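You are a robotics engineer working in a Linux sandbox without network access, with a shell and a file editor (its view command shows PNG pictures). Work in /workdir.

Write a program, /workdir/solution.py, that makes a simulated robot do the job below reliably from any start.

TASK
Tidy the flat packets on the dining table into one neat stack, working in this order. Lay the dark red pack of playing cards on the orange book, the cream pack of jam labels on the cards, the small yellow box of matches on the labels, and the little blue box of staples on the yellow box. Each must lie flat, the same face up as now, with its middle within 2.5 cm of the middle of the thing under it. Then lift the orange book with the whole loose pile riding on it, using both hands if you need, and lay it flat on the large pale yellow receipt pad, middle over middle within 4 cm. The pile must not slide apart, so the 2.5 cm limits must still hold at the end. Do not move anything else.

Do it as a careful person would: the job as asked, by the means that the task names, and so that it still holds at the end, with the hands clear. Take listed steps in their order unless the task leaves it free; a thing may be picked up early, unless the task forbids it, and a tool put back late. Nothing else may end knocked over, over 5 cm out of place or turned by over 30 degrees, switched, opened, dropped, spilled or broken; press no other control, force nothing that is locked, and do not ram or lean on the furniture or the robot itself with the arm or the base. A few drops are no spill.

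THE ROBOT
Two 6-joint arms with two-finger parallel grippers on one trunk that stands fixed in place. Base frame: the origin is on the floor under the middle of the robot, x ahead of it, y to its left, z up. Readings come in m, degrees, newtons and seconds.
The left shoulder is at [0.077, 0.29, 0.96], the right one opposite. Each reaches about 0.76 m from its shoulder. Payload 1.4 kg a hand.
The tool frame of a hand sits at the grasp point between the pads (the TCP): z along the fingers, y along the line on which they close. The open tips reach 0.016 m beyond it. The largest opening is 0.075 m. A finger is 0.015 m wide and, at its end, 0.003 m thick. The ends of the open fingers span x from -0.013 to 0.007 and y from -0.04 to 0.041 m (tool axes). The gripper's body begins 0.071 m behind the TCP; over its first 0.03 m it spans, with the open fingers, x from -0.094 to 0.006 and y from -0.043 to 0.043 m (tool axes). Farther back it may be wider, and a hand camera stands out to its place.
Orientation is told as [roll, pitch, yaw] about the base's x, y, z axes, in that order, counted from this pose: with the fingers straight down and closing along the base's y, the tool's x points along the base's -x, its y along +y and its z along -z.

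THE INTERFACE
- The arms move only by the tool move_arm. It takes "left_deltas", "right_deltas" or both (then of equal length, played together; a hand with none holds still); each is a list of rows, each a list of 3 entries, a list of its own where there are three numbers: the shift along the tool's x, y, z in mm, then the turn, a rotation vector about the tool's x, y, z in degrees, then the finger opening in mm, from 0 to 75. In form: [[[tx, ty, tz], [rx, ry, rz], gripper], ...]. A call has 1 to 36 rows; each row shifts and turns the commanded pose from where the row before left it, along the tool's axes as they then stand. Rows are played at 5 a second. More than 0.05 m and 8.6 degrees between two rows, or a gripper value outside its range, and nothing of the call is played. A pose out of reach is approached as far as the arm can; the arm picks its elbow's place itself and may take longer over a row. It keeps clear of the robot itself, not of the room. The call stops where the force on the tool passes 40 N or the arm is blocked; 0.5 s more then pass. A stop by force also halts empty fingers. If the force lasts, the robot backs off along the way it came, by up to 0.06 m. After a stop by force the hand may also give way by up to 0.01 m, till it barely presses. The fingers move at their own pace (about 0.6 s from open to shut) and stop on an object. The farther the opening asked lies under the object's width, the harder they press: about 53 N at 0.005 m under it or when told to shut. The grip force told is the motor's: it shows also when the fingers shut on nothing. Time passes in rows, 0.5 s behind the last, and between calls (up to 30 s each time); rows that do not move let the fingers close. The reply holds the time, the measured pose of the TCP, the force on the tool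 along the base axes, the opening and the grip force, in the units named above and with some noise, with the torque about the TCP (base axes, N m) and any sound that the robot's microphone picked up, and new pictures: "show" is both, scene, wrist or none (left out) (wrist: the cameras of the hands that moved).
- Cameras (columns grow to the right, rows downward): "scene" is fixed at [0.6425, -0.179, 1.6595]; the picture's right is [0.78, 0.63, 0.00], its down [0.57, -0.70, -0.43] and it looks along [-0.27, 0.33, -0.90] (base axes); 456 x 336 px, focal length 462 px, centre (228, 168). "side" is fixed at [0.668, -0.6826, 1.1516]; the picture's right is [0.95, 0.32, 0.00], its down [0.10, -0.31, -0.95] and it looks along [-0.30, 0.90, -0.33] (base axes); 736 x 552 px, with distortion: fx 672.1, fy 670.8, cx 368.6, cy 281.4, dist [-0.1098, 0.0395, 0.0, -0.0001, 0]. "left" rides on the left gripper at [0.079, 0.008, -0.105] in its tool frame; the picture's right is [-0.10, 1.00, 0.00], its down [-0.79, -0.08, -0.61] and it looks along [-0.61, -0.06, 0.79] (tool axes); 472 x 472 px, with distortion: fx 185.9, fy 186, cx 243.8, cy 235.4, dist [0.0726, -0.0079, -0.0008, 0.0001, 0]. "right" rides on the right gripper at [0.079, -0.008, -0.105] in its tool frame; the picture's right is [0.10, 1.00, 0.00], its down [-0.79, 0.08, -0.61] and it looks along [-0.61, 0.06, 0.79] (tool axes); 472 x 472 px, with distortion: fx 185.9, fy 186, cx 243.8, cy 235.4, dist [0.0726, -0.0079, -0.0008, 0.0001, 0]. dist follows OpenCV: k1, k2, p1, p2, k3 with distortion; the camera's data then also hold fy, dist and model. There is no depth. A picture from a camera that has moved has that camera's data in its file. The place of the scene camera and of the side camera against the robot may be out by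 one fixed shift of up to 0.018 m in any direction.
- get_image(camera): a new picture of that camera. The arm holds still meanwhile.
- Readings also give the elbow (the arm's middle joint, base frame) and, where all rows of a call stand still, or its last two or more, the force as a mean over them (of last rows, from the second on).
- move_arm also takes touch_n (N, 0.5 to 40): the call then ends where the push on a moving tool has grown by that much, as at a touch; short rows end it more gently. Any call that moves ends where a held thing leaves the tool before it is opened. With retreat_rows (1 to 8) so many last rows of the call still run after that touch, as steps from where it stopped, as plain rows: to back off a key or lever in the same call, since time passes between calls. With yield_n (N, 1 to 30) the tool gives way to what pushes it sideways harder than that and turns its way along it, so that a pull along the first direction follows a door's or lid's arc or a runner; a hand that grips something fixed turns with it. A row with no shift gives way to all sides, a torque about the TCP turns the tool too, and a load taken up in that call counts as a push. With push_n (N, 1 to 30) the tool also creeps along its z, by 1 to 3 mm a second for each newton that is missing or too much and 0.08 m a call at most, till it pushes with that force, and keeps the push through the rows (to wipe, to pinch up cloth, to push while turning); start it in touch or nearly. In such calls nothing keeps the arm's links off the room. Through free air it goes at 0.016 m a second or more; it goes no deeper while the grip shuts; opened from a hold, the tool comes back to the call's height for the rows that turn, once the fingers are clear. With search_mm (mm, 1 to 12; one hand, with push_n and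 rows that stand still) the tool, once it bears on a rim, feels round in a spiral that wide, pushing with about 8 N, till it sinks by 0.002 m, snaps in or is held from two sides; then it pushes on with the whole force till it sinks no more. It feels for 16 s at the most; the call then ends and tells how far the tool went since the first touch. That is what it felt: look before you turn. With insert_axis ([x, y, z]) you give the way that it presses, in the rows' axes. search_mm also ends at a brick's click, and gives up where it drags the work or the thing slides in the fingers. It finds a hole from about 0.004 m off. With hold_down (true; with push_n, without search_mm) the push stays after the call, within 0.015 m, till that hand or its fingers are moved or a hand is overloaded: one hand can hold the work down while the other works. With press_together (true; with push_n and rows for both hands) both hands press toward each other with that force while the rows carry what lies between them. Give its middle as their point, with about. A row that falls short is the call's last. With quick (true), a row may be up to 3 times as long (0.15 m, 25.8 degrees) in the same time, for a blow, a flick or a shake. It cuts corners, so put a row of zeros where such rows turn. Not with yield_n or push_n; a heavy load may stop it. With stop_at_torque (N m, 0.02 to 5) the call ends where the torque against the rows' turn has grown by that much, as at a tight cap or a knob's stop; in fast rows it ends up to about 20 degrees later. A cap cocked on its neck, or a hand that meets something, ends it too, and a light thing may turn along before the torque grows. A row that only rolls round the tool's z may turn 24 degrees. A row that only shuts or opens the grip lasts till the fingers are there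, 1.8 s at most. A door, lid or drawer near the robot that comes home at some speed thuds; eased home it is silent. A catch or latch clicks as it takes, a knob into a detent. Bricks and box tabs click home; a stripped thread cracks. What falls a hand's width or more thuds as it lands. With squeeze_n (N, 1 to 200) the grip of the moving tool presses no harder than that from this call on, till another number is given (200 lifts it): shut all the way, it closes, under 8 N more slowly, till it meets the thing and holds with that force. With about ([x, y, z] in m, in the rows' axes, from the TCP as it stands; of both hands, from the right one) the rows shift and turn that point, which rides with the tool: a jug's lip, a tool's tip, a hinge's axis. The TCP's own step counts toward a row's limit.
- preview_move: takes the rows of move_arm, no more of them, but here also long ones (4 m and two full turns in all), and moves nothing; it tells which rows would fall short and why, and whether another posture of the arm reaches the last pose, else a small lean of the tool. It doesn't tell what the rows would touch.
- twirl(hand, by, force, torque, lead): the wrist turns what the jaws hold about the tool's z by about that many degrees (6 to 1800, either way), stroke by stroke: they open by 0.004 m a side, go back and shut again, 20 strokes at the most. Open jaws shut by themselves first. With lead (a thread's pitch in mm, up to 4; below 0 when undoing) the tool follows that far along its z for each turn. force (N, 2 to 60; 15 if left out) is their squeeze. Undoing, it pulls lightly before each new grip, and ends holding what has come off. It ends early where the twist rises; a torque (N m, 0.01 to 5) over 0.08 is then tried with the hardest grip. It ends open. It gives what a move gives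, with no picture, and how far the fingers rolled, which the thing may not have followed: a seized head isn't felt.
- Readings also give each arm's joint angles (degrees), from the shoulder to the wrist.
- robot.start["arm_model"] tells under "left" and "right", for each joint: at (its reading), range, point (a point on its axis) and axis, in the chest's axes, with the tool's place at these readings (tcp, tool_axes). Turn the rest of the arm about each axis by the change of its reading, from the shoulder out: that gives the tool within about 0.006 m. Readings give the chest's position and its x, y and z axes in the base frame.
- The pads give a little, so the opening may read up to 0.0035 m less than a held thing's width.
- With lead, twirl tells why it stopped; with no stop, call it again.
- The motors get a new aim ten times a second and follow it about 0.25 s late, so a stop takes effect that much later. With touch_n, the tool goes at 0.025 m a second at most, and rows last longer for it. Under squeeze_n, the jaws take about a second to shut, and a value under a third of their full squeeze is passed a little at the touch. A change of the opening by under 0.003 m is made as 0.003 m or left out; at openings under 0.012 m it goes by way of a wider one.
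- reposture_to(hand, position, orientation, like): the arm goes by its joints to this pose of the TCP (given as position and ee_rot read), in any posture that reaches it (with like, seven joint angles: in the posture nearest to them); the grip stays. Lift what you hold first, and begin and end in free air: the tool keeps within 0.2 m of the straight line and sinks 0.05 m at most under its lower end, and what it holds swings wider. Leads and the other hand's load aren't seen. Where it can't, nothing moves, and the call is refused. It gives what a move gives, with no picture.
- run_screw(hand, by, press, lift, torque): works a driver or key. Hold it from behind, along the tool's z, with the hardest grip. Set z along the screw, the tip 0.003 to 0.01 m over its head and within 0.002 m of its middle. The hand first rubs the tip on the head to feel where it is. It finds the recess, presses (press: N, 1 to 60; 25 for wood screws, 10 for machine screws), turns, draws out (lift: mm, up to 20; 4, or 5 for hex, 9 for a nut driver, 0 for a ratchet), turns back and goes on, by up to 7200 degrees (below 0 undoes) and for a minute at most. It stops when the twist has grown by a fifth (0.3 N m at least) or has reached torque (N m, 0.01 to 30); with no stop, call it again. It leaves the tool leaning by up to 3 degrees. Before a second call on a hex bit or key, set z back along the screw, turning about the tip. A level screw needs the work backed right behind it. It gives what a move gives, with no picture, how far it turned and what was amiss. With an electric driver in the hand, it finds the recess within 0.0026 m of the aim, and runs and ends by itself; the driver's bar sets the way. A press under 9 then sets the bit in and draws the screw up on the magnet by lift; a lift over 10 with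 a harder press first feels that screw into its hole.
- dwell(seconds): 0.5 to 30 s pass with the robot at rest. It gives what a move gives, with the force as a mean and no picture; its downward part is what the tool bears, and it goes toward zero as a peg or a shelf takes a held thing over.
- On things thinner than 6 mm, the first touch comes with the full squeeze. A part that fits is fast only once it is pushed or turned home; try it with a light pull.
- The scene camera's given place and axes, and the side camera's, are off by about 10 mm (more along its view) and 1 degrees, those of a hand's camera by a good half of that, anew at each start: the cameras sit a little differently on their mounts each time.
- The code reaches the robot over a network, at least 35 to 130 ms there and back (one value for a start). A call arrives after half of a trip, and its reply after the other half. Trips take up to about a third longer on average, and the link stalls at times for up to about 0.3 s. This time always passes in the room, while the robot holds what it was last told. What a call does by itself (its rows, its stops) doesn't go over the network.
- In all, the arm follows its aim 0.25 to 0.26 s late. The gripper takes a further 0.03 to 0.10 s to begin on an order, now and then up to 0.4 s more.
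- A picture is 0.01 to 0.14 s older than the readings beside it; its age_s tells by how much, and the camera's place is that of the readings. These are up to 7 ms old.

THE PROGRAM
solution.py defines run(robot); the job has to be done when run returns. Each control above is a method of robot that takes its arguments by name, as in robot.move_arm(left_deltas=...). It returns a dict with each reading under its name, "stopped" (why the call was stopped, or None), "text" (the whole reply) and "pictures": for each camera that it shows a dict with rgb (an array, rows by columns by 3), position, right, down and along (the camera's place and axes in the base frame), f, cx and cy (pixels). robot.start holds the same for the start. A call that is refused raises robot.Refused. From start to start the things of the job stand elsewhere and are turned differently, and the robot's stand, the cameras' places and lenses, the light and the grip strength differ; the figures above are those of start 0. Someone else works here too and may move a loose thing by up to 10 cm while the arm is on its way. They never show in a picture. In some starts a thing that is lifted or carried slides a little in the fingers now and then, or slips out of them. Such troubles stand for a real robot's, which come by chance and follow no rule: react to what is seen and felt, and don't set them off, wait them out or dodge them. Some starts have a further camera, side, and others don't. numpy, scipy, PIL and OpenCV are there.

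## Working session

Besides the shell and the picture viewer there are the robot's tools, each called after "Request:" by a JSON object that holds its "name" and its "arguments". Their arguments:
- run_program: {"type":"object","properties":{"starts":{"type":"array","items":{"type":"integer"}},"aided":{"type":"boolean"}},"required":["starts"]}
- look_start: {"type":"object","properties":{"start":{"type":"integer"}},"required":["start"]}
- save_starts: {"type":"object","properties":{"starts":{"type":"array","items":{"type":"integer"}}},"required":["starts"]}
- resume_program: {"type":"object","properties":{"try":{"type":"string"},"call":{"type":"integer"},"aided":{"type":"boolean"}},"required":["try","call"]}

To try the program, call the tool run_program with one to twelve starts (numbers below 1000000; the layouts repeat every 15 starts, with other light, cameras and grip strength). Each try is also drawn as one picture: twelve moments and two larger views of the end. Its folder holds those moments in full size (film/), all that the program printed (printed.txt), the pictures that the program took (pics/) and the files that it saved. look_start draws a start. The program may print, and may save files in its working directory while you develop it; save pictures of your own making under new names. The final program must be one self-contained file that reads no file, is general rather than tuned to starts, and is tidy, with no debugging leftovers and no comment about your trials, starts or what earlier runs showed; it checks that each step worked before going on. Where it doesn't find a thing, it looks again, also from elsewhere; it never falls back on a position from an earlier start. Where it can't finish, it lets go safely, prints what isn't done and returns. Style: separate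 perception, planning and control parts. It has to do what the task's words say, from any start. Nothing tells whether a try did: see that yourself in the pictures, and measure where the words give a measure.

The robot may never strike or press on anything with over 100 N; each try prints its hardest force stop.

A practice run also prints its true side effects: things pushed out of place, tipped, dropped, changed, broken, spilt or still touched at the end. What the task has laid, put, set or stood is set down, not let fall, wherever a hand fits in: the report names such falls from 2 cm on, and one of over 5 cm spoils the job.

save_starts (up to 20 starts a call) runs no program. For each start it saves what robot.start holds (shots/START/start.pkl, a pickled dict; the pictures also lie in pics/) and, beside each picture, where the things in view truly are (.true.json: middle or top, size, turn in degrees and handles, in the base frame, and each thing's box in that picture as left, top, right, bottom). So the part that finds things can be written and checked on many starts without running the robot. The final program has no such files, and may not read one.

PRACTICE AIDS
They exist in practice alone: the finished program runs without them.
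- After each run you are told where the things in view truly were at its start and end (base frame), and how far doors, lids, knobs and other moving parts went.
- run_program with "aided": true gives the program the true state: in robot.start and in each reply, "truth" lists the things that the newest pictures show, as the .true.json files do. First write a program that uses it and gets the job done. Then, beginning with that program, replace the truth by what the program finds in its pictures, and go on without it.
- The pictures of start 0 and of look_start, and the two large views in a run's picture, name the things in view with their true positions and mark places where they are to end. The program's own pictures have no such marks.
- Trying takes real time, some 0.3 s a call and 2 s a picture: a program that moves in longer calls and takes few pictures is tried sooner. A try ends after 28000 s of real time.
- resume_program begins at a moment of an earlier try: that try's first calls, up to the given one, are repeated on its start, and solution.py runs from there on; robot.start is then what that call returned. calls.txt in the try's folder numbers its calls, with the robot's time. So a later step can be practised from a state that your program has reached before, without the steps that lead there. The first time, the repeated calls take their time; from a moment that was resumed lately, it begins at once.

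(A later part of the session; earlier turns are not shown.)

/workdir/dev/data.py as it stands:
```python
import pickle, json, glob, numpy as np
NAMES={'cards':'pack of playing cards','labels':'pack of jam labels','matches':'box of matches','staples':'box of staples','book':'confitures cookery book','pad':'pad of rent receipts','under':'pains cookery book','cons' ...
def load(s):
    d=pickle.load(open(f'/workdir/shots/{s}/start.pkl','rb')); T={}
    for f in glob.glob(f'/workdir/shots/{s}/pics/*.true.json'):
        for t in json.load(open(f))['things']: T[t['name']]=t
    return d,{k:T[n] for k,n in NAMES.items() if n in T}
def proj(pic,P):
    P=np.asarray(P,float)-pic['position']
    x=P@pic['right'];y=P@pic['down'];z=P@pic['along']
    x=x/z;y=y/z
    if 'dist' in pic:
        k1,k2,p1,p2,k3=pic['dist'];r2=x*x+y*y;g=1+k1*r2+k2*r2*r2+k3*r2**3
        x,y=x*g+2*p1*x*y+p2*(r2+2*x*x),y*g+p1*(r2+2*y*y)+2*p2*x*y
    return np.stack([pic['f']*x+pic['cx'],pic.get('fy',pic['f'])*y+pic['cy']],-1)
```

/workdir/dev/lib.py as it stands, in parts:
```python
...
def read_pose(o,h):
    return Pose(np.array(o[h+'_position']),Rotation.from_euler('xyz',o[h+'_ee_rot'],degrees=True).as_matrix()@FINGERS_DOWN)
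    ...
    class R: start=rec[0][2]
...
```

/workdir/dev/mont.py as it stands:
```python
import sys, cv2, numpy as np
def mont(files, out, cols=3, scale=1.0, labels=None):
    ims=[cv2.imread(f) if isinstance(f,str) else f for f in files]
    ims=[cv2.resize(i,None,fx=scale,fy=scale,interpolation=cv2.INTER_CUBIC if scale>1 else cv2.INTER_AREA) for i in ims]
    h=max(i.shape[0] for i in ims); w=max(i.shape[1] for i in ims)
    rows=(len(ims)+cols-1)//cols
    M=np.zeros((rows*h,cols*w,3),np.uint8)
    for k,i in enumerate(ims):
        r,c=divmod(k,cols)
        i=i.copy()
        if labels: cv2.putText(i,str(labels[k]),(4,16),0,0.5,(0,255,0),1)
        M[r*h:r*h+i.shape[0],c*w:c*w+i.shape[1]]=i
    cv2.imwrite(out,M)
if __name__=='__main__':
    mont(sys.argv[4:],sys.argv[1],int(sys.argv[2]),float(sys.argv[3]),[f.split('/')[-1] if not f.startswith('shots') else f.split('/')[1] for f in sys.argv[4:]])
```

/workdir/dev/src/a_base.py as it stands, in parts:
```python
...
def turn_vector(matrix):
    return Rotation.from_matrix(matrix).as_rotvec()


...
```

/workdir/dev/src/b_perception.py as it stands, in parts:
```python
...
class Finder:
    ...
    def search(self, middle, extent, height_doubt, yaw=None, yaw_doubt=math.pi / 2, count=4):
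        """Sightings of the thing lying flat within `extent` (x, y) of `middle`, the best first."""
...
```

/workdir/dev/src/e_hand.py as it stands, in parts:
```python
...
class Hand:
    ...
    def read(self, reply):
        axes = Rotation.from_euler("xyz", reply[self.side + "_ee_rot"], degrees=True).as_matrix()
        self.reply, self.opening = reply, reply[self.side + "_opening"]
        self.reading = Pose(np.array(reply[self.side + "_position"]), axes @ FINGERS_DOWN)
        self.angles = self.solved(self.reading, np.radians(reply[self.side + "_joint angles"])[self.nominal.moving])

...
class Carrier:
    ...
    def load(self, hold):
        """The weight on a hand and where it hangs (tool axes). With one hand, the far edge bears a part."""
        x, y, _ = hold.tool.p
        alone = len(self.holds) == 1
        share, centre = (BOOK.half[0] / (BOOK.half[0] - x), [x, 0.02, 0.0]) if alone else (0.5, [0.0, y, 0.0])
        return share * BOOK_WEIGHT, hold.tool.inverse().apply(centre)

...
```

```bash
cd /workdir; cat > solution.py <<'EOF'
def run(robot):
    print(robot.start["text"])
    out = robot.get_image(camera="scene")
    for t in out.get("truth") or []:
        if any(w in t["name"] for w in ("pad", "cookery")):
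            print(t["name"], t["centre"], t["yaw"], t["tilt"])
    robot.get_image(camera="side")
EOF
```

```text
(no output)
```

Request:
{"name": "resume_program", "arguments": {"try": "021_start203", "call": 322, "aided": true}}

```text
start 203: the program ran to its end; ended at 529 s after 2 calls; force stops 0; side effects: cookery book confitures is still touched; cookery book confitures doesn't lie flat; picture: runs/023_start203/film.png
truly, at the start (base frame, m): pack of playing cards middle [0.425, 0.257, 0.758], turned 180.0 degrees; confitures cookery book middle [0.57, -0.14, 0.808], turned 90.0 degrees; pack of jam labels middle [0.389, -0.272, 0.754], turned 3.0 degrees; box of matches middle [0.393, 0.012, 0.76], turned 175.0 degrees; box of staples middle [0.384, -0.186, 0.757], turned 82.0 degrees; pad of rent receipts middle [0.64, 0.08, 0.829], turned 180.0 degrees; pains cookery book middle [0.57, -0.11, 0.77], turned 90.0 degrees; black lead middle [0.578, -0.428, 0.752]; conserves cookery book middle [0.64, 0.08, 0.803], turned 92.0 degrees; red display book cover middle [0.63, 0.106, 0.782], turned to -0.0 degrees (shut 0.0, open 170.0); red display book middle [0.63, 0.098, 0.765], turned -90.0 degrees
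truly, at the end (base frame, m): pack of playing cards middle [0.56, -0.127, 0.878], turned -86.0 degrees; confitures cookery book middle [0.557, -0.124, 0.852], turned 156.0 degrees; pack of jam labels middle [0.562, -0.125, 0.89], turned 5.0 degrees; box of matches middle [0.563, -0.124, 0.904], turned -173.0 degrees; box of staples middle [0.564, -0.123, 0.921], turned 8.0 degrees; pad of rent receipts middle [0.64, 0.08, 0.829], turned 180.0 degrees; pains cookery book middle [0.57, -0.11, 0.77], turned 123.0 degrees; conserves cookery book middle [0.64, 0.08, 0.803], turned 92.0 degrees; red display book cover middle [0.63, 0.106, 0.782], turned to -0.0 degrees (shut 0.0, open 170.0); red display book middle [0.63, 0.098, 0.765], turned -90.0 degrees; black lead middle [0.578, -0.428, 0.752]; laptop lid middle [0.618, -0.549, 0.776], turned to -0.0 degrees (shut 0.0, open 130.0); black laptop middle [0.618, -0.555, 0.76], turned -3.0 degrees
truly, parts that move: red display book cover turns from 0 (shut) to 170 (open) degrees: -0 at the start, -0 to -0 on the way, -0 at the end; laptop lid turns from 0 (shut) to 130 (open) degrees: -0 at the start, -0 to -0 on the way, -0 at the end; torch button slides from 0 (shut) to 2 (open) mm: -0 at the start, -0 to -0 on the way, -0 at the end; torch crank turns from 0 (shut) to 360 (open) degrees: 0 at the start, 0 to 0 on the way, 0 at the end
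time_s: 528.5
left_position: [0.4879, -0.0677, 0.8455]
left_ee_rot: [-81.0, 4.3, 48.7]
left_ft_force: [-2.7, 3.6, 0.4]
left_moment: [0.26, 0.9, -0.03]
left_opening: 0.036
left_grip_force: 56.7
left_joint angles: [33.9, 54.5, 0.0, 117.1, -72.6, 82.0, 93.1]
left_elbow: [0.2549, 0.169, 1.1131]
right_position: [0.4901, -0.1925, 0.8577]
right_ee_rot: [91.0, 5.3, -13.0]
right_ft_force: [-4.9, -0.2, -4.1]
right_moment: [-0.62, -0.52, 0.02]
right_opening: 0.036
right_grip_force: 55.2
right_joint angles: [-8.4, 66.5, 0.0, 102.7, -90.6, 4.8, 106.8]
right_elbow: [0.3191, -0.3381, 1.0651]
right hand out of reach, approached as far as the arm can: row 5 (row 5: joint 4 at its end (1 is at the shoulder); short by 0.008 m and 3.0 degrees)
left joints allow a turn about the tool's z of: [200.0, -20.0]
right joints allow a turn about the tool's z of: [0.0, -130.0]
chest position: [0.0002, -0.0002, 0.9599]
chest axes: [[1.0, 0.0, -0.0002], [0.0, 1.0, 0.0], [0.0002, 0.0, 1.0]]
confitures cookery book [0.557, -0.124, 0.853] 156.0 85
pad of rent receipts [0.64, 0.08, 0.829] 180.0 0
pains cookery book [0.57, -0.11, 0.77] 123.0 90
conserves cookery book [0.64, 0.08, 0.803] 92.0 90
```

Request:
{"name": "resume_program", "arguments": {"try": "021_start203", "call": 337, "aided": true}}

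```text
start 203: the program ran to its end; ended at 552 s after 2 calls; force stops 0; side effects: cookery book confitures is still touched; picture: runs/024_start203/film.png
truly, at the start (base frame, m): pack of playing cards middle [0.425, 0.257, 0.758], turned 180.0 degrees; confitures cookery book middle [0.57, -0.14, 0.808], turned 90.0 degrees; pack of jam labels middle [0.389, -0.272, 0.754], turned 3.0 degrees; box of matches middle [0.393, 0.012, 0.76], turned 175.0 degrees; box of staples middle [0.384, -0.186, 0.757], turned 82.0 degrees; pad of rent receipts middle [0.64, 0.08, 0.829], turned 180.0 degrees; pains cookery book middle [0.57, -0.11, 0.77], turned 90.0 degrees; black lead middle [0.578, -0.428, 0.752]; conserves cookery book middle [0.64, 0.08, 0.803], turned 92.0 degrees; red display book cover middle [0.63, 0.106, 0.782], turned to -0.0 degrees (shut 0.0, open 170.0); red display book middle [0.63, 0.098, 0.765], turned -90.0 degrees
truly, at the end (base frame, m): pack of playing cards middle [0.615, 0.082, 0.919], turned -93.0 degrees; confitures cookery book middle [0.615, 0.084, 0.893], turned 2.0 degrees; pack of jam labels middle [0.615, 0.084, 0.931], turned -3.0 degrees; box of matches middle [0.614, 0.085, 0.945], turned 180.0 degrees; box of staples middle [0.614, 0.087, 0.962], turned 0.0 degrees; pad of rent receipts middle [0.64, 0.08, 0.829], turned 180.0 degrees; conserves cookery book middle [0.64, 0.08, 0.803], turned 92.0 degrees; red display book cover middle [0.63, 0.106, 0.782], turned to -0.0 degrees (shut 0.0, open 170.0); red display book middle [0.63, 0.098, 0.765], turned -90.0 degrees; pains cookery book middle [0.57, -0.11, 0.77], turned 123.0 degrees; torch button middle [0.649, 0.31, 0.77], slid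 to -0.0 (shut 0.0, open 0.002); wind-up torch middle [0.68, 0.338, 0.77], turned -90.0 degrees; torch crank middle [0.712, 0.36, 0.819], turned to 0.0 degrees (shut 0.0, open 360.0); teaspoon middle [0.64, 0.508, 0.754], turned -100.0 degrees
truly, parts that move: red display book cover turns from 0 (shut) to 170 (open) degrees: -0 at the start, -0 to -0 on the way, -0 at the end; laptop lid turns from 0 (shut) to 130 (open) degrees: -0 at the start, -0 to -0 on the way, -0 at the end; torch crank turns from 0 (shut) to 360 (open) degrees: 0 at the start, 0 to 0 on the way, 0 at the end; torch button slides from 0 (shut) to 2 (open) mm: -0 at the start, -0 to -0 on the way, -0 at the end
time_s: 551.9
left_position: [0.5574, 0.1513, 0.8755]
left_ee_rot: [-87.2, 3.2, 38.1]
left_ft_force: [-2.9, 1.4, -4.4]
left_mean force: [-2.87, 0.3, -3.97]
left_moment: [-1.34, -0.22, 0.13]
left_opening: 0.036
left_grip_force: 57.2
left_joint angles: [-1.3, 55.5, 0.0, 110.2, -71.1, 36.7, 89.5]
left_elbow: [0.297, 0.3049, 1.11]
right_position: [0.5424, 0.027, 0.8987]
right_ee_rot: [90.0, -5.0, -19.2]
right_ft_force: [-4.6, -2.7, 0.0]
right_mean force: [-4.29, -2.31, -0.01]
right_moment: [1.75, 0.98, 0.09]
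right_opening: 0.0366
right_grip_force: 57.1
right_joint angles: [18.3, 60.7, 0.0, 90.6, -61.3, 37.5, 85.0]
right_elbow: [0.298, -0.2211, 1.0891]
left joints allow a turn about the tool's z of: [180.0, -30.0]
chest position: [0.0002, -0.0002, 0.9599]
chest axes: [[1.0, 0.0, -0.0002], [0.0, 1.0, 0.0], [0.0002, 0.0, 1.0]]
confitures cookery book [0.615, 0.084, 0.893] 2.0 92
pad of rent receipts [0.64, 0.08, 0.829] 180.0 0
conserves cookery book [0.64, 0.08, 0.803] 92.0 90
pains cookery book [0.57, -0.11, 0.77] 123.0 90
```

Request:
{"name": "resume_program", "arguments": {"try": "021_start203", "call": 345, "aided": true}}

```text
start 203: the program ran to its end; ended at 560 s after 2 calls; force stops 0; side effects: cookery book confitures is still touched; cookery book conserves is still touched; picture: runs/025_start203/film.png
truly, at the start (base frame, m): pack of playing cards middle [0.425, 0.257, 0.758], turned 180.0 degrees; confitures cookery book middle [0.57, -0.14, 0.808], turned 90.0 degrees; pack of jam labels middle [0.389, -0.272, 0.754], turned 3.0 degrees; box of matches middle [0.393, 0.012, 0.76], turned 175.0 degrees; box of staples middle [0.384, -0.186, 0.757], turned 82.0 degrees; pad of rent receipts middle [0.64, 0.08, 0.829], turned 180.0 degrees; pains cookery book middle [0.57, -0.11, 0.77], turned 90.0 degrees; black lead middle [0.578, -0.428, 0.752]; conserves cookery book middle [0.64, 0.08, 0.803], turned 92.0 degrees; red display book cover middle [0.63, 0.106, 0.782], turned to -0.0 degrees (shut 0.0, open 170.0); red display book middle [0.63, 0.098, 0.765], turned -90.0 degrees
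truly, at the end (base frame, m): pack of playing cards middle [0.618, 0.083, 0.884], turned -92.0 degrees; confitures cookery book middle [0.618, 0.086, 0.858], turned 16.0 degrees; pack of jam labels middle [0.618, 0.085, 0.896], turned -2.0 degrees; box of matches middle [0.617, 0.087, 0.91], turned -179.0 degrees; box of staples middle [0.617, 0.088, 0.927], turned 1.0 degrees; pad of rent receipts middle [0.641, 0.081, 0.829], turned -179.0 degrees; conserves cookery book middle [0.64, 0.08, 0.803], turned 66.0 degrees; red display book cover middle [0.63, 0.106, 0.782], turned to -0.0 degrees (shut 0.0, open 170.0); red display book middle [0.63, 0.098, 0.765], turned -90.0 degrees; pains cookery book middle [0.57, -0.11, 0.77], turned 123.0 degrees; torch button middle [0.649, 0.31, 0.77], slid to -0.0 (shut 0.0, open 0.002); wind-up torch middle [0.68, 0.338, 0.77], turned -90.0 degrees; torch crank middle [0.712, 0.36, 0.819], turned to 0.0 degrees (shut 0.0, open 360.0); teaspoon middle [0.64, 0.508, 0.754], turned -100.0 degrees
truly, parts that move: red display book cover turns from 0 (shut) to 170 (open) degrees: -0 at the start, -0 to -0 on the way, -0 at the end; torch button slides from 0 (shut) to 2 (open) mm: -0 at the start, -0 to -0 on the way, -0 at the end; torch crank turns from 0 (shut) to 360 (open) degrees: 0 at the start, 0 to 0 on the way, 0 at the end
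time_s: 560.0
left_position: [0.5588, 0.1514, 0.8411]
left_ee_rot: [-86.3, 2.9, 38.7]
left_ft_force: [-2.5, 2.4, -2.3]
left_mean force: [-2.46, 1.35, -1.9]
left_moment: [-1.18, -0.04, 0.1]
left_opening: 0.036
left_grip_force: 57.2
left_joint angles: [-1.2, 61.3, 0.0, 108.0, -73.2, 37.5, 88.2]
left_elbow: [0.311, 0.3049, 1.087]
right_position: [0.5473, 0.0265, 0.8628]
right_ee_rot: [90.3, -4.7, -18.4]
right_ft_force: [-7.8, -3.4, 3.5]
right_mean force: [-7.56, -3.06, 3.55]
right_moment: [1.24, 1.1, -0.08]
right_opening: 0.0366
right_grip_force: 57.1
right_joint angles: [18.0, 68.1, 0.0, 85.6, -64.3, 36.3, 85.8]
right_elbow: [0.312, -0.2181, 1.0581]
right joints allow a turn about the tool's z of: [40.0, -190.0]
chest position: [0.0001, -0.0002, 0.9599]
chest axes: [[1.0, 0.0, -0.0001], [0.0, 1.0, 0.0], [0.0001, 0.0, 1.0]]
confitures cookery book [0.618, 0.086, 0.858] 16.0 92
pad of rent receipts [0.641, 0.081, 0.829] -179.0 0
conserves cookery book [0.64, 0.08, 0.803] 66.0 90
pains cookery book [0.57, -0.11, 0.77] 123.0 90
```

Request:
{"name": "resume_program", "arguments": {"try": "021_start203", "call": 353, "aided": true}}

```text
start 203: the program ran to its end; ended at 570 s after 2 calls; force stops 0; side effects: cookery book confitures is still touched; cookery book conserves is still touched; picture: runs/026_start203/film.png
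truly, at the start (base frame, m): pack of playing cards middle [0.425, 0.257, 0.758], turned 180.0 degrees; confitures cookery book middle [0.57, -0.14, 0.808], turned 90.0 degrees; pack of jam labels middle [0.389, -0.272, 0.754], turned 3.0 degrees; box of matches middle [0.393, 0.012, 0.76], turned 175.0 degrees; box of staples middle [0.384, -0.186, 0.757], turned 82.0 degrees; pad of rent receipts middle [0.64, 0.08, 0.829], turned 180.0 degrees; pains cookery book middle [0.57, -0.11, 0.77], turned 90.0 degrees; black lead middle [0.578, -0.428, 0.752]; conserves cookery book middle [0.64, 0.08, 0.803], turned 92.0 degrees; red display book cover middle [0.63, 0.106, 0.782], turned to -0.0 degrees (shut 0.0, open 170.0); red display book middle [0.63, 0.098, 0.765], turned -90.0 degrees
truly, at the end (base frame, m): pack of playing cards middle [0.636, 0.105, 0.882], turned -87.0 degrees; confitures cookery book middle [0.635, 0.106, 0.855], turned -117.0 degrees; pack of jam labels middle [0.636, 0.107, 0.893], turned 3.0 degrees; box of matches middle [0.637, 0.109, 0.907], turned -174.0 degrees; box of staples middle [0.637, 0.112, 0.925], turned 6.0 degrees; pad of rent receipts middle [0.657, 0.1, 0.831], turned -174.0 degrees; conserves cookery book middle [0.641, 0.081, 0.803], turned 42.0 degrees; red display book cover middle [0.63, 0.106, 0.782], turned to -0.0 degrees (shut 0.0, open 170.0); red display book middle [0.63, 0.098, 0.765], turned -90.0 degrees; pains cookery book middle [0.57, -0.11, 0.77], turned 123.0 degrees; wind-up torch middle [0.68, 0.338, 0.77], turned -90.0 degrees; torch crank middle [0.712, 0.36, 0.819], turned to 0.0 degrees (shut 0.0, open 360.0); teaspoon middle [0.64, 0.508, 0.754], turned -100.0 degrees
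truly, parts that move: red display book cover turns from 0 (shut) to 170 (open) degrees: -0 at the start, -0 to -0 on the way, -0 at the end; torch crank turns from 0 (shut) to 360 (open) degrees: 0 at the start, 0 to 0 on the way, 0 at the end
time_s: 569.7
left_position: [0.5708, 0.1669, 0.8391]
left_ee_rot: [-86.2, 6.8, 43.8]
left_ft_force: [1.3, 0.8, -0.9]
left_mean force: [1.13, -0.24, -0.42]
left_moment: [-0.29, -0.09, 0.04]
left_opening: 0.036
left_grip_force: 57.2
left_joint angles: [-2.4, 62.2, 0.0, 107.8, -74.3, 41.1, 92.5]
left_elbow: [0.313, 0.3109, 1.083]
right_position: [0.5697, 0.0438, 0.8718]
right_ee_rot: [87.2, -2.7, -13.8]
right_ft_force: [-8.5, -4.7, 1.3]
right_mean force: [-8.36, -4.4, 1.36]
right_moment: [-0.15, 0.29, -0.01]
right_opening: 0.0482
right_grip_force: 0.4
right_joint angles: [18.5, 71.0, 0.0, 71.3, -47.1, 32.6, 83.0]
right_elbow: [0.316, -0.2141, 1.0461]
right joints allow a turn about the tool's z of: [30.0, -200.0]
chest position: [-0.0, -0.0002, 0.9599]
chest axes: [[1.0, 0.0, 0.0], [0.0, 1.0, 0.0], [0.0, 0.0, 1.0]]
confitures cookery book [0.635, 0.106, 0.855] -117.0 89
pad of rent receipts [0.657, 0.1, 0.831] -174.0 1
conserves cookery book [0.641, 0.081, 0.803] 41.0 90
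pains cookery book [0.57, -0.11, 0.77] 123.0 90
```

Request:
{"name": "resume_program", "arguments": {"try": "021_start203", "call": 361, "aided": true}}

```text
start 203: the program ran to its end; ended at 578 s after 2 calls; force stops 0; side effects: cookery book confitures is still touched; picture: runs/027_start203/film.png
truly, at the start (base frame, m): pack of playing cards middle [0.425, 0.257, 0.758], turned 180.0 degrees; confitures cookery book middle [0.57, -0.14, 0.808], turned 90.0 degrees; pack of jam labels middle [0.389, -0.272, 0.754], turned 3.0 degrees; box of matches middle [0.393, 0.012, 0.76], turned 175.0 degrees; box of staples middle [0.384, -0.186, 0.757], turned 82.0 degrees; pad of rent receipts middle [0.64, 0.08, 0.829], turned 180.0 degrees; pains cookery book middle [0.57, -0.11, 0.77], turned 90.0 degrees; black lead middle [0.578, -0.428, 0.752]; conserves cookery book middle [0.64, 0.08, 0.803], turned 92.0 degrees; red display book cover middle [0.63, 0.106, 0.782], turned to -0.0 degrees (shut 0.0, open 170.0); red display book middle [0.63, 0.098, 0.765], turned -90.0 degrees
truly, at the end (base frame, m): pack of playing cards middle [0.632, 0.099, 0.879], turned -88.0 degrees; confitures cookery book middle [0.631, 0.101, 0.853], turned -40.0 degrees; pack of jam labels middle [0.632, 0.101, 0.891], turned 2.0 degrees; box of matches middle [0.632, 0.102, 0.905], turned -175.0 degrees; box of staples middle [0.632, 0.104, 0.923], turned 5.0 degrees; pad of rent receipts middle [0.657, 0.1, 0.829], turned -174.0 degrees; red display book cover middle [0.63, 0.106, 0.782], turned to -0.0 degrees (shut 0.0, open 170.0); pains cookery book middle [0.57, -0.11, 0.77], turned 123.0 degrees; conserves cookery book middle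 [0.641, 0.081, 0.803], turned -86.0 degrees; red display book middle [0.63, 0.098, 0.765], turned -90.0 degrees; wind-up torch middle [0.68, 0.338, 0.77], turned -90.0 degrees; torch crank middle [0.712, 0.36, 0.819], turned to 0.0 degrees (shut 0.0, open 360.0); teaspoon middle [0.64, 0.508, 0.754], turned -100.0 degrees; black lead middle [0.578, -0.428, 0.752]
truly, parts that move: red display book cover turns from 0 (shut) to 170 (open) degrees: -0 at the start, -0 to -0 on the way, -0 at the end; torch crank turns from 0 (shut) to 360 (open) degrees: 0 at the start, 0 to 0 on the way, 0 at the end
time_s: 577.9
left_position: [0.5687, 0.1643, 0.8376]
left_ee_rot: [-86.1, 5.6, 43.0]
left_ft_force: [1.1, 0.4, -0.8]
left_mean force: [1.09, -0.62, -0.42]
left_moment: [0.2, -0.01, -0.01]
left_opening: 0.0356
left_grip_force: 57.2
left_joint angles: [-2.2, 62.2, 0.0, 107.9, -74.1, 40.6, 91.1]
left_elbow: [0.313, 0.3099, 1.083]
right_position: [0.5535, -0.0193, 0.8686]
right_ee_rot: [87.4, -3.0, -13.8]
right_ft_force: [4.0, 1.3, -3.2]
right_mean force: [4.39, 1.73, -3.25]
right_moment: [0.01, 0.09, -0.07]
right_opening: 0.0482
right_grip_force: 0.0
right_joint angles: [12.4, 65.6, 0.0, 84.5, -54.2, 26.4, 81.7]
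right_elbow: [0.314, -0.2441, 1.0691]
right joints allow a turn about the tool's z of: [30.0, -200.0]
chest position: [-0.0, -0.0002, 0.9599]
chest axes: [[1.0, 0.0, 0.0], [0.0, 1.0, 0.0], [0.0, 0.0, 1.0]]
confitures cookery book [0.631, 0.101, 0.853] -40.0 90
pad of rent receipts [0.657, 0.1, 0.829] -174.0 0
pains cookery book [0.57, -0.11, 0.77] 123.0 90
conserves cookery book [0.641, 0.081, 0.803] -86.0 90
```

```bash
cd /workdir/dev; export OMP_NUM_THREADS=1; cat > slack.py <<'EOF'
from lib import *
import re,glob,os
for run in sys.argv[1:]:
    log=open(f'../runs/{run}/log.txt').read()
    m=re.findall(r'\[(\d+)\]\s+watch r book.*\n.*\n\[(\d+)\]\s+bite right',log)
    if not m: continue
    a,b=map(int,m[0]); rec=pickle.load(open(f'../runs/{run}/rec.pkl','rb'))
    print(run,a,b)
    for i in range(a+1,b+1):
        n,k,o=rec[i]; p=rec[i-1][2]; s=f'  {i} '
        for sd in('right','left'):
            d=k.get(sd+'_deltas'); R=read_pose(p,sd).R
            cmd=(R@np.sum([r[0] for r in d],0)).round(0) if d else ''
            s+=f"{sd[0]} cmd {str(cmd):18s} mv {str((1000*(np.array(o[sd+'_position'])-p[sd+'_position'])).round(1)):19s} rot {str(np.degrees(turn_vector(read_pose(o,sd).R@R.T)).round(1)):17s} op {o[sd+'_opening']*1000:.0f} | "
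        print(s)
EOF
python3 slack.py $(cd ../runs; ls -d 019_* 020_* 022_*)
```

```text
019_start10 275 279
  276 r cmd [ -3.  -1. -35.]   mv [-0.3  0.2 -2.5]    rot [0.  0.1 0. ]     op 36 | l cmd [ -7.  -1. -14.]   mv [-0.2  0.3 -1.2]    rot [ 0.  -0.1 -0. ]  op 36 | 
  277 r cmd [-0.  0. -2.]      mv [-0.1  0.2 -0.1]    rot [0. 0. 0.]        op 36 | l cmd [-0.  0. -1.]      mv [ 0.   0.4 -0.3]    rot [-0.   0.1  0.1]  op 36 | 
  278 r cmd [0. 0. 0.]         mv [-0.1  0.3  2.3]    rot [ 0.3 -0.3  0.1]  op 48 | l cmd                    mv [0. 0. 0.]          rot [ 0.  -0.1  0. ]  op 36 | 
  279 r cmd [0. 0. 0.]         mv [0.  0.  0.1]       rot [0. 0. 0.]        op 48 | l cmd                    mv [-0.1  0.   0. ]    rot [0. 0. 0.]        op 36 | 
019_start14 326 330
  327 r cmd [ -6.  -6. -35.]   mv [ 1.2 -1.7 -2.1]    rot [-0.   0.2 -0.2]  op 36 | l cmd [ -7.  -1. -14.]   mv [-0.4 -0.7 -1. ]    rot [ 0.  -0.1 -0.1]  op 36 | 
  328 r cmd [ 1. -2. -2.]      mv [ 0.1 -0.5 -0.2]    rot [-0.   0.  -0.1]  op 36 | l cmd [-0. -1. -1.]      mv [ 0.   0.  -0.2]    rot [0. 0. 0.]        op 36 | 
  329 r cmd [0. 0. 0.]         mv [-0.5  0.5  4.8]    rot [ 0.6 -0.7  0.2]  op 48 | l cmd                    mv [-0.1 -0.1 -0.2]    rot [ 0.  -0.1 -0. ]  op 36 | 
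  330 r cmd [0. 0. 0.]         mv [0. 0. 0.]          rot [0. 0. 0.]        op 48 | l cmd                    mv [0. 0. 0.]          rot [0. 0. 0.]        op 36 | 
019_start23 309 313
  310 r cmd [  3.  -3. -27.]   mv [ 1.7 -0.2 -1.9]    rot [-0.3  0.9 -0. ]  op 36 | l cmd [ -7.   3. -31.]   mv [ 0.3  1.9 -1.9]    rot [-0.1  0.8  0.4]  op 36 | 
  311 r cmd [ 2. -0. -2.]      mv [ 0.1  0.1 -0.2]    rot [-0.   0.2 -0. ]  op 36 | l cmd [ 0.  2. -2.]      mv [0.6 1.  0. ]       rot [-0.1  0.2  0.2]  op 36 | 
  312 r cmd [0. 0. 0.]         mv [-0.2 -0.6  6.1]    rot [ 0.5 -0.3  0.3]  op 48 | l cmd                    mv [0.  0.  0.2]       rot [-0.1  0.1 -0. ]  op 36 | 
  313 r cmd [0. 0. 0.]         mv [0. 0. 0.]          rot [0. 0. 0.]        op 48 | l cmd                    mv [0. 0. 0.]          rot [0. 0. 0.]        op 36 | 
019_start6 273 277
  274 r cmd [ -2.  -7. -37.]   mv [-0.1 -0.1 -1.9]    rot [-0.1  0.2 -0.1]  op 36 | l cmd [ -8.  -1. -10.]   mv [-0.5  0.5 -0.9]    rot [0. 0. 0.]        op 36 | 
  275 r cmd [-0. -0. -2.]      mv [-0.2 -0.1  0. ]    rot [-0.  -0.1 -0.2]  op 36 | l cmd [-0.  1. -1.]      mv [-0.2 -0.2 -0.1]    rot [ 0.  -0.  -0.1]  op 36 | 
  276 r cmd [0. 0. 0.]         mv [ 0.3 -0.9  3. ]    rot [ 0.4 -0.3  0.1]  op 48 | l cmd                    mv [0. 0. 0.]          rot [-0.   0.1 -0. ]  op 36 | 
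  277 r cmd [0. 0. 0.]         mv [0. 0. 0.]          rot [0. 0. 0.]        op 48 | l cmd                    mv [0. 0. 0.]          rot [0. 0. 0.]        op 36 | 
019_start7 269 273
  270 r cmd [  4.  -7. -39.]   mv [ 0.8 -0.2 -2.2]    rot [-0.2  0.4 -0.1]  op 36 | l cmd [ -6.  -1. -10.]   mv [ 0.1 -0.4 -0.5]    rot [-0.1  0.2  0. ]  op 36 | 
  271 r cmd [ 1. -0. -2.]      mv [ 0.9 -1.   0.3]    rot [ 0.  -0.  -0.1]  op 36 | l cmd [ 0. -0. -0.]      mv [-0.1  0.  -0.1]    rot [0. 0. 0.]        op 36 | 
  272 r cmd [0. 0. 0.]         mv [-0.9  0.2  5.1]    rot [ 0.6 -0.5  0.3]  op 48 | l cmd                    mv [0.1 0.  0.3]       rot [-0.2  0.4 -0. ]  op 36 | 
  273 r cmd [0. 0. 0.]         mv [0.  0.2 0.2]       rot [0. 0. 0.]        op 48 | l cmd                    mv [0. 0. 0.]          rot [0. 0. 0.]        op 36 | 
019_start9 344 347
  345 r cmd [ -4.  -4. -31.]   mv [-0.7  0.1 -1.2]    rot [-0.1  0.4 -0.1]  op 36 | l cmd [ -9.  -1. -14.]   mv [-0.3 -0.2 -1.1]    rot [-0.   0.2 -0.2]  op 36 | 
  346 r cmd [0. 0. 0.]         mv [0.6 0.1 3.8]       rot [ 0.5 -0.6  0.1]  op 48 | l cmd                    mv [0.1 0.  0.1]       rot [-0.   0.2  0.1]  op 36 | 
  347 r cmd [0. 0. 0.]         mv [0. 0. 0.]          rot [0. 0. 0.]        op 48 | l cmd                    mv [0. 0. 0.]          rot [0. 0. 0.]        op 36 | 
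020_start101 313 317
  314 r cmd [ -7.  -3. -39.]   mv [ 0.2  0.2 -4.1]    rot [-0.3 -0.3 -0.1]  op 36 | l cmd [-7. -3. -8.]      mv [-0.2 -0.8 -1.7]    rot [ 0.2 -0.4 -0.2]  op 36 | 
  315 r cmd [ 0.  0. -4.]      mv [ 0.   0.2 -0.4]    rot [-0.  -0.  -0.1]  op 36 | l cmd [-0. -1. -2.]      mv [-0.1  0.  -0.3]    rot [ 0.  -0.1  0.1]  op 36 | 
  316 r cmd [0. 0. 0.]         mv [ 0.  -0.3  4.2]    rot [ 0.5 -0.5  0.1]  op 48 | l cmd                    mv [-0.3 -0.1 -0.8]    rot [ 0.3 -0.6  0. ]  op 36 | 
  317 r cmd [0. 0. 0.]         mv [0. 0. 0.]          rot [0. 0. 0.]        op 48 | l cmd                    mv [0. 0. 0.]          rot [0. 0. 0.]        op 36 | 
020_start102 273 277
  274 r cmd [ -4.  -4. -38.]   mv [ 0.4 -0.5 -2.6]    rot [-0.   0.2 -0.1]  op 36 | l cmd [ -9.  -0. -15.]   mv [-0.5  0.4 -1.7]    rot [-0.   0.2  0. ]  op 36 | 
  275 r cmd [ 0. -1. -3.]      mv [-0.5  0.5  0.1]    rot [0. 0. 0.]        op 36 | l cmd [-1.  1. -2.]      mv [-0.3  0.4 -0.2]    rot [ 0.  -0.1 -0. ]  op 36 | 
  276 r cmd [0. 0. 0.]         mv [ 0.1 -0.1  0.2]    rot [0. 0. 0.]        op 48 | l cmd                    mv [ 0.2 -0.2 -0.9]    rot [ 0.4 -0.5  0.1]  op 36 | 
  277 r cmd [0. 0. 0.]         mv [-0.1  0.   0. ]    rot [0. 0. 0.]        op 48 | l cmd                    mv [0. 0. 0.]          rot [0. 0. 0.]        op 36 | 
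020_start103 308 312
  309 r cmd [  1.  -5. -28.]   mv [ 1.  -0.1 -1.3]    rot [ 0.   0.  -0.2]  op 36 | l cmd [ -7.   1. -18.]   mv [ 0.2  1.  -0.8]    rot [ 0.1  0.1 -0. ]  op 36 | 
  310 r cmd [ 1. -0. -1.]      mv [ 0.2  0.  -0.1]    rot [ 0.  -0.  -0.1]  op 36 | l cmd [ 0.  1. -1.]      mv [ 0.1  0.6 -0.1]    rot [-0.  -0.   0.1]  op 36 | 
  311 r cmd [0. 0. 0.]         mv [-0.1 -0.4  4.7]    rot [ 0.5 -0.7  0.1]  op 48 | l cmd                    mv [0. 0. 0.]          rot [-0.2  0.3 -0. ]  op 36 | 
  312 r cmd [0. 0. 0.]         mv [-0.1  0.   0. ]    rot [0. 0. 0.]        op 48 | l cmd                    mv [0. 0. 0.]          rot [0. 0. 0.]        op 36 | 
020_start104 325 329
  326 r cmd [ -4.  -6. -33.]   mv [ 0.6 -0.5 -1.8]    rot [-0.   0.2  0.1]  op 36 | l cmd [ -8.   0. -15.]   mv [-0.1  0.3 -1.3]    rot [-0.   0.1  0.1]  op 36 | 
  327 r cmd [ 1. -0. -2.]      mv [ 0.3 -0.5  0. ]    rot [ 0.   0.  -0.1]  op 36 | l cmd [ 0.  0. -1.]      mv [ 0.   0.4 -0.2]    rot [0.1 0.  0. ]     op 36 | 
  328 r cmd [0. 0. 0.]         mv [-0.1  0.2  5.8]    rot [ 0.5 -0.6  0.2]  op 48 | l cmd                    mv [ 0.1 -0.2  0.2]    rot [-0.1  0.3  0. ]  op 36 | 
  329 r cmd [0. 0. 0.]         mv [0. 0. 0.]          rot [0. 0. 0.]        op 48 | l cmd                    mv [-0.1  0.   0. ]    rot [0. 0. 0.]        op 36 | 
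020_start105 270 274
  271 r cmd [  3.  -7. -29.]   mv [ 1.7 -0.2 -1.5]    rot [-0.   0.2 -0.1]  op 36 | l cmd [-5. -3. -8.]      mv [ 0.2 -0.2 -0.1]    rot [-0.   0.1 -0. ]  op 36 | 
  272 r cmd [ 2. -0. -2.]      mv [-0.1  0.1 -0.4]    rot [-0.1  0.   0. ]  op 36 | l cmd [ 0. -0. -0.]      mv [ 0.5 -0.4  0.1]    rot [0. 0. 0.]        op 36 | 
  273 r cmd [0. 0. 0.]         mv [ 0.  -0.3  5.8]    rot [ 0.8 -0.6  0.5]  op 48 | l cmd                    mv [ 0.   0.2 -0.1]    rot [-0.2  0.5 -0. ]  op 36 | 
  274 r cmd [0. 0. 0.]         mv [0.  0.  0.1]       rot [0. 0. 0.]        op 48 | l cmd                    mv [0. 0. 0.]          rot [0. 0. 0.]        op 36 | 
020_start106 259 263
  260 r cmd [ -2.  -3. -20.]   mv [ 1.  -1.1 -0.6]    rot [ 0.   0.5 -0. ]  op 36 | l cmd [-3. -2. -4.]      mv [ 0.2 -0.8 -0.5]    rot [-0.1  0.5 -0.2]  op 36 | 
  261 r cmd [ 1. -1. -1.]      mv [ 0.9 -0.9 -0.4]    rot [ 0.   0.1 -0.2]  op 36 | l cmd [ 0. -1. -0.]      mv [ 0.1 -1.3 -0.3]    rot [0. 0. 0.]        op 36 | 
  262 r cmd [0. 0. 0.]         mv [-1.2  0.4  6. ]    rot [ 0.7 -0.5  0.7]  op 48 | l cmd                    mv [0.  0.7 0.4]       rot [-0.1  0.5  0. ]  op 36 | 
  263 r cmd [0. 0. 0.]         mv [0. 0. 0.]          rot [0. 0. 0.]        op 48 | l cmd                    mv [0.  0.  0.1]       rot [0. 0. 0.]        op 36 | 
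020_start107 295 298
  296 r cmd [ -3.  -3. -22.]   mv [ 0.6  0.1 -0.8]    rot [-0.1  1.2 -0.1]  op 36 | l cmd [-7.  2. -8.]      mv [ 0.6  0.8 -0.8]    rot [-0.2  0.7 -0. ]  op 36 | 
  297 r cmd [0. 0. 0.]         mv [-0.4  0.1  2.8]    rot [ 0.3 -0.2  0.5]  op 48 | l cmd                    mv [0.2 0.1 0. ]       rot [-0.   0.2  0.1]  op 36 | 
  298 r cmd [0. 0. 0.]         mv [0. 0. 0.]          rot [-0.  -0.1  0. ]  op 48 | l cmd                    mv [0.  0.  0.1]       rot [0. 0. 0.]        op 36 | 
020_start108 317 321
  318 r cmd [ -3.  -2. -33.]   mv [ 0.1  1.1 -2.6]    rot [0. 0. 0.]        op 36 | l cmd [-10.   1. -21.]   mv [-0.4  1.9 -1.1]    rot [ 0.1 -0.1  0.2]  op 36 | 
  319 r cmd [ 0.  1. -3.]      mv [-0.2  0.1 -0.2]    rot [-0.   0.   0.1]  op 36 | l cmd [-0.  2. -1.]      mv [ 0.  -0.1  0.2]    rot [0. 0. 0.]        op 36 | 
  320 r cmd [0. 0. 0.]         mv [0.  0.  1.3]       rot [ 0.2 -0.2  0. ]  op 48 | l cmd                    mv [0.  0.1 0. ]       rot [0. 0. 0.]        op 36 | 
  321 r cmd [0. 0. 0.]         mv [0. 0. 0.]          rot [0. 0. 0.]        op 48 | l cmd                    mv [ 0.   0.  -0.1]    rot [0. 0. 0.]        op 36 | 
020_start109 344 348
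  345 r cmd [  1.  -4. -29.]   mv [ 0.9 -0.5 -2.4]    rot [-0.1  0.1 -0.2]  op 36 | l cmd [ -6.   1. -16.]   mv [ 0.7  0.1 -1.3]    rot [-0.1 -0.   0. ]  op 36 | 
  346 r cmd [ 1. -1. -2.]      mv [ 0.3 -0.1 -0.2]    rot [-0.1  0.  -0.1]  op 36 | l cmd [ 1.  0. -1.]      mv [-0.1  0.8 -0.2]    rot [0. 0. 0.]        op 36 | 
  347 r cmd [0. 0. 0.]         mv [-0.3  0.3  1.8]    rot [ 0.3 -0.2  0.1]  op 48 | l cmd                    mv [0.1 0.  0.1]       rot [-0.   0.1  0.1]  op 36 | 
  348 r cmd [0. 0. 0.]         mv [0. 0. 0.]          rot [0. 0. 0.]        op 48 | l cmd                    mv [0. 0. 0.]          rot [0. 0. 0.]        op 36 | 
020_start110 273 277
  274 r cmd [ -7.  -6. -38.]   mv [-0.1  0.2 -1.8]    rot [-0.1  0.3 -0.3]  op 36 | l cmd [ -7.  -1. -12.]   mv [0.1 0.1 0. ]       rot [-0.   0.1 -0.2]  op 36 | 
  275 r cmd [-0.  0. -2.]      mv [-0.2  0.   0. ]    rot [0. 0. 0.]        op 36 | l cmd [ 0. -0.  0.]      mv [-0.1  0.1 -0.1]    rot [0. 0. 0.]        op 36 | 
  276 r cmd [0. 0. 0.]         mv [ 0.5 -0.3  2.9]    rot [ 0.6 -0.4 -0. ]  op 48 | l cmd                    mv [0. 0. 0.]          rot [-0.   0.1 -0. ]  op 36 | 
  277 r cmd [0. 0. 0.]         mv [0. 0. 0.]          rot [0. 0. 0.]        op 48 | l cmd                    mv [0. 0. 0.]          rot [0. 0. 0.]        op 36 | 
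020_start111 264 268
  265 r cmd [ -2.  -5. -34.]   mv [ 0.8 -0.5 -1.9]    rot [-0.1  0.2 -0.3]  op 36 | l cmd [ -8.  -1. -13.]   mv [ 0.4  0.5 -1.2]    rot [-0.   0.1 -0.2]  op 36 | 
  266 r cmd [ 1. -1. -2.]      mv [0.2 0.1 0.1]       rot [0. 0. 0.]        op 36 | l cmd [ 1.  0. -1.]      mv [0.1 0.2 0. ]       rot [0. 0. 0.]        op 36 | 
  267 r cmd [0. 0. 0.]         mv [ 0.2 -0.4  3. ]    rot [ 0.4 -0.5 -0. ]  op 48 | l cmd                    mv [0.1 0.  0. ]       rot [-0.  -0.   0.1]  op 36 | 
  268 r cmd [0. 0. 0.]         mv [-0.1  0.   0. ]    rot [0. 0. 0.]        op 48 | l cmd                    mv [0.  0.  0.1]       rot [0. 0. 0.]        op 36 | 
020_start5 339 343
  340 r cmd [ -1.  -5. -39.]   mv [-0.2 -0.6 -1.9]    rot [-0.2  0.2 -0.3]  op 36 | l cmd [ -8.  -0. -13.]   mv [-0.2  0.4 -0.4]    rot [-0.1 -0.1  0. ]  op 36 | 
  341 r cmd [-0. -1. -2.]      mv [ 0.   0.  -0.4]    rot [-0.   0.   0.1]  op 36 | l cmd [-0.  0. -0.]      mv [-0.1  0.1  0. ]    rot [0. 0. 0.]        op 36 | 
  342 r cmd [0. 0. 0.]         mv [ 0.6 -0.6  3.2]    rot [ 0.4 -0.4 -0. ]  op 48 | l cmd                    mv [ 0.   0.  -0.1]    rot [0. 0. 0.]        op 36 | 
  343 r cmd [0. 0. 0.]         mv [0. 0. 0.]          rot [0. 0. 0.]        op 48 | l cmd                    mv [0. 0. 0.]          rot [0. 0. 0.]        op 36 | 
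022_start202 273 276
  274 r cmd [  2.  -5. -28.]   mv [ 0.2  0.  -1.2]    rot [-0.2  0.2 -0.3]  op 36 | l cmd [-3.  4. -0.]      mv [0.  1.1 0. ]       rot [-0.3  0.1 -0.1]  op 36 | 
  275 r cmd [0. 0. 0.]         mv [ 0.2 -0.3  3.6]    rot [ 0.3 -0.3  0.1]  op 48 | l cmd                    mv [ 0.2  0.  -0.3]    rot [-0.1  0.4  0. ]  op 36 | 
  276 r cmd [0. 0. 0.]         mv [ 0.   0.  -0.1]    rot [0. 0. 0.]        op 48 | l cmd                    mv [0.  0.2 0.2]       rot [0. 0. 0.]        op 36 | 
022_start203 319 323
  320 r cmd [  5.  -7. -11.]   mv [ 2.  -2.9  0. ]    rot [-0.6 -0.3 -0.4]  op 36 | l cmd [ -1.   2. -16.]   mv [ 0.4  0.7 -1.2]    rot [-0.2 -0.1 -0.1]  op 36 | 
  321 r cmd [ 2. -3.  0.]      mv [ 0.1 -0.4  0. ]    rot [-0.4  0.  -0.2]  op 36 | l cmd [ 0.  0. -1.]      mv [ 0.  -0.4  0.2]    rot [-0.1  0.   0. ]  op 36 | 
  322 r cmd [0. 0. 0.]         mv [-0.3 -0.4 -4.6]    rot [-1.2 -0.7  0.1]  op 48 | l cmd                    mv [ 0.  -0.4 -2. ]    rot [ 0.9 -0.8 -0.2]  op 36 | 
  323 r cmd [0. 0. 0.]         mv [0. 0. 0.]          rot [0. 0. 0.]        op 48 | l cmd                    mv [0.1 0.  0. ]       rot [0. 0. 0.]        op 36 | 
```

```bash
cd /workdir/runs; grep -h "Setback" */printed.txt | sed 's/[0-9]\+ mm/N mm/' | cut -c1-150 | sort | uniq -c | sort -rn; grep -l -i "left the fingers\|leaves\|slipped\|left the tool" */printed.txt; ls -d */ | wc -l; for d in 01[5-9]_* 02*; do echo -n "$d: "; grep -c Setback $d/printed.txt; done | tr '\n' ' '; df -h /workdir | tail -1
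```

```text
     16 Setback: cannot find the box of staples.
      8 Setback: the pack of jam labels is not where it was.
      8 Setback: cannot find the orange book, the pack of playing cards, the box of staples.
      7 Setback: the pack of playing cards is not where it was.
      5 Setback: cannot find the pack of playing cards.
      3 Setback: the right hand met something N mm early.
      3 Setback: the fingers did not close on the pack of jam labels.
      2 Setback: the fingers did not close on the pack of playing cards.
      2 Setback: the box of staples is not where it was.
      2 Setback: the book is not in the fingers as it should be.
      2 Setback: cannot find the pack of playing cards, the box of staples.
      2 Setback: a move was stopped in row 5 (right hand): the held thing left the tool; the commanded pose is now the measured one.
      2 Setback: a move was stopped in row 3 (right hand): the force on the tool passed its limit at 40 N (the readings are from after the stop); the commande
      1 Setback: the orange book is not where it was.
      1 Setback: the book has slipped in the fingers.
      1 Setback: the arms fall short with the book.
      1 Setback: cannot find the pack of playing cards, the box of matches, the box of staples.
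      1 Setback: a move was stopped in row 8 (right hand): the held thing left the tool; the commanded pose is now the measured one.
      1 Setback: a move was stopped in row 7 (left hand): the held thing left the tool; the commanded pose is now the measured one.
      1 Setback: a move was stopped in row 36 (right hand): the force on the tool passed its limit at 40 N (the readings are from after the stop); the command
      1 Setback: a move was stopped in row 31 (right hand): the force on the tool passed its limit at 40 N (the readings are from after the stop); the command
      1 Setback: a move was stopped in row 2 (right hand): the held thing left the tool; the commanded pose is now the measured one.
      1 Setback: a move was stopped in row 2 (right hand): the force on the tool passed its limit at 40 N (the readings are from after the stop); the commande
      1 Setback: a move was stopped in row 17 (right hand): the held thing left the tool; the commanded pose is now the measured one.
009_start0/printed.txt
011_start22/printed.txt
011_start3/printed.txt
011_start5/printed.txt
013_start5/printed.txt
016_start5/printed.txt
80
015_start5: 0 016_start5: 1 017_start5: 0 018_start14: 9 018_start5: 1 018_start55: 0 019_start10: 0 019_start14: 0 019_start23: 0 019_start6: 0 019_start7: 0 019_start9: 0 020_start101: 0 020_start102: 0 020_start103: 0 020_start104: 0 020_start105: 0 020_start106: 0 020_start107: 0 020_start108: 0 020_start109: 1 020_start110: 0 020_start111: 0 020_start5: 1 021_start200: 0 021_start201: 0 021_start202: 1 021_start203: 1 021_start204: 1 021_start205: 0 021_start206: 0 021_start207: 0 021_start208: 0 021_start209: 0 021_start210: 1 021_start211: 0 022_start202: 0 022_start203: 0 023_start203: 0 024_start203: 0 025_start203: 0 026_start203: 0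 027_start203: 0 /dev/vda        252G  5.2G   76G   7% /
```

```bash
cd /workdir/runs; grep -H "in hand" 01[6-9]*/log.txt 02*/log.txt | python3 -c "
import sys,re,numpy as np
for l in sys.stdin:
    m=re.search(r'in hand \[(.*)\] (\S+) (\S+)',l); v=np.array(m[1].split(),float)
    if np.linalg.norm(v)>4.5 or float(m[2])>4: print(l.strip())
"
```

```text
016_start5/log.txt:[46]   in hand [-0.814 -0.099 -3.235] 4.8175 0.0598
016_start5/log.txt:[157]   in hand [-2.153 -2.25  -1.445] 9.4434 0.0344
019_start10/log.txt:[165]   in hand [-0.833 -0.437 -6.372] 7.5059 0.0345
019_start23/log.txt:[165]   in hand [-1.649  1.338  4.691] 8.113 0.049
019_start7/log.txt:[167]   in hand [-4.198  0.832  0.996] 6.785 0.0346
020_start104/log.txt:[182]   in hand [-3.172 -0.569  5.683] 5.9475 0.0488
020_start105/log.txt:[173]   in hand [-0.764  2.137  2.213] 5.1288 0.0344
020_start106/log.txt:[80]   in hand [ 1.848  0.084 -0.876] 12.2271 0.0589
020_start110/log.txt:[179]   in hand [-2.296 -1.757 -2.789] 9.1939 0.0343
020_start111/log.txt:[123]   in hand [  0.031   0.497 -13.806] 0.7324 0.0485
020_start111/log.txt:[166]   in hand [-2.196 -0.484  3.136] 5.2069 0.0343
020_start111/log.txt:[171]   in hand [ 0.56  -0.107 -2.541] 4.7822 0.0343
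020_start5/log.txt:[47]   in hand [-1.176  0.044 -4.394] 1.4464 0.0592
020_start5/log.txt:[243]   in hand [-0.224 -2.241 -1.618] 6.7482 0.0344
022_start202/log.txt:[133]   in hand [ 0.553 -0.554 -2.229] 5.2164 0.0491
022_start202/log.txt:[179]   in hand [-1.639 -1.943  0.496] 5.4343 0.0343
022_start203/log.txt:[86]   in hand [ -1.253   0.276 -12.282] 2.0376 0.0594
022_start203/log.txt:[166]   in hand [-0.987 -0.845  2.667] 5.5336 0.0488
```

```bash
cd /workdir/runs; for d in 009_start0 011_start22 011_start3 011_start5 013_start5 016_start5; do echo == $d; grep -B3 -A2 "left the tool" $d/log.txt | cut -c1-170 | head -12; done
```

```text
== 009_start0
== 011_start22
[82]   in hand [ 3.198 -0.448 -5.878] 3.2592 0.0588
[82]   sight r cards q 2.16 seen 0.60 [ 0.58  -0.038  0.837] yaw 165 tilt 0.0 err [12.8  1.5  3.2] truetilt 0
[82]   gauge [-7.562  1.777 -3.164]
[83] Setback: a move was stopped in row 5 (right hand): the held thing left the tool; the commanded pose is now the measured one.
[120] scene book [ 0.572 -0.038  0.808] 0 [2 2]; pad [0.647 0.183 0.829] -90 [7 3]; cream [0.641 0.183 0.803] 0 [1 3]; binder [0.642 0.211 0.766] 0 ; lower [ 0.576 -0.007
[120] pick pack of playing cards right lean 30.0 width 0.06
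== 011_start3
[145]   gauge [ 3.823 -3.168 -0.609]
[149]   sight r matches q 1.78 seen 1.00 [0.408 0.092 0.76 ] yaw -87 tilt 0.0 err [ 2.   2.2 -0.3] truetilt 0
[149]   gauge [ 1.059 -0.915  0.346]
[161] Setback: a move was stopped in row 8 (right hand): the held thing left the tool; the commanded pose is now the measured one.
[179] scene book [ 0.573 -0.089  0.808] 0 [3 1]; pad [0.647 0.132 0.829] -90 [7 2]; cream [0.643 0.132 0.803] 0 [3 2]; binder [0.64  0.156 0.766] 0 ; lower [ 0.571 -0.057
[179] pick box of matches right lean 25.0 width 0.05
--
[488]    carry [0.625 0.141 0.874] [ 0.708 -2.581  0.492] aim [0.623 0.134 0.821] [ 0.461  5.491 -3.644] [(0.0359, [24.0, 75.0, 68.0, -60.0, 39.0, 90.0]), (0.0359, [-9.0,
[489]    carry [0.625 0.14  0.874] [ 0.683 -3.609  0.096] aim [0.619 0.132 0.81 ] [-0.016  7.083 -3.978] [(0.0359, [24.0, 75.0, 69.0, -61.0, 39.0, 90.0]), (0.0359, [-9.0,
[490]    carry [0.625 0.14  0.874] [ 0.678 -3.375 -0.063] aim [0.615 0.131 0.799] [-0.532  9.387 -4.068] [(0.0359, [24.0, 75.0, 69.0, -61.0, 39.0, 90.0]), (0.0359, [-9.0,
[507] Setback: a move was stopped in row 2 (right hand): the held thing left the tool; the commanded pose is now the measured one.
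[514] Setback: a move was stopped in row 17 (right hand): the held thing left the tool; the commanded pose is now the measured one.
== 011_start5
[92]   gauge [-0.354 -2.387  0.397]
[92]   glance r matches q 0.89 seen 1.00 [0.397 0.121 0.759] yaw 40 tilt 0.0 err [ 0.2  8.8 -1.3] truetilt 0
[92]   glance r staples q 1.42 seen 1.00 [0.382 0.018 0.758] yaw 53 tilt 0.0 err [ 0.1 -0.2  0.6] truetilt 0
[105] Setback: a move was stopped in row 5 (right hand): the held thing left the tool; the commanded pose is now the measured one.
[123] scene book [ 0.567 -0.035  0.808] -0 [-3  5]; pad [0.641 0.185 0.829] 90 [1 5]; cream [0.636 0.183 0.803] 1 [-4  3]; binder [0.635 0.213 0.766] 0 ; lower [ 0.566 -0
[123] pick pack of jam labels right lean 35.0 width 0.06
== 013_start5
== 016_start5
[278]   gauge [ 1.023 -1.064 -2.705]
[281]   sight l staples q 2.19 seen 1.00 [0.625 0.175 0.923] yaw -18 tilt 0.0 err [ 4.8  0.1 -0.4] truetilt 0
[281]   gauge [ 1.238  0.685 -0.09 ]
[292] Setback: a move was stopped in row 7 (left hand): the held thing left the tool; the commanded pose is now the measured one.
[311] merits book 2.06 pad 1.60 cream 1.60 binder 1.91 lower 2.36 laptop 1.99 staples 1.43 matches 1.73 labels 1.60 cards 1.60
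[331] merits book 2.10 pad 1.60 cream 1.60 binder 1.93 lower 2.42 laptop 2.02 staples 1.56 matches 1.81 labels 1.60 cards 1.60grep: 009_start0/log.txt: No such file or directory
```

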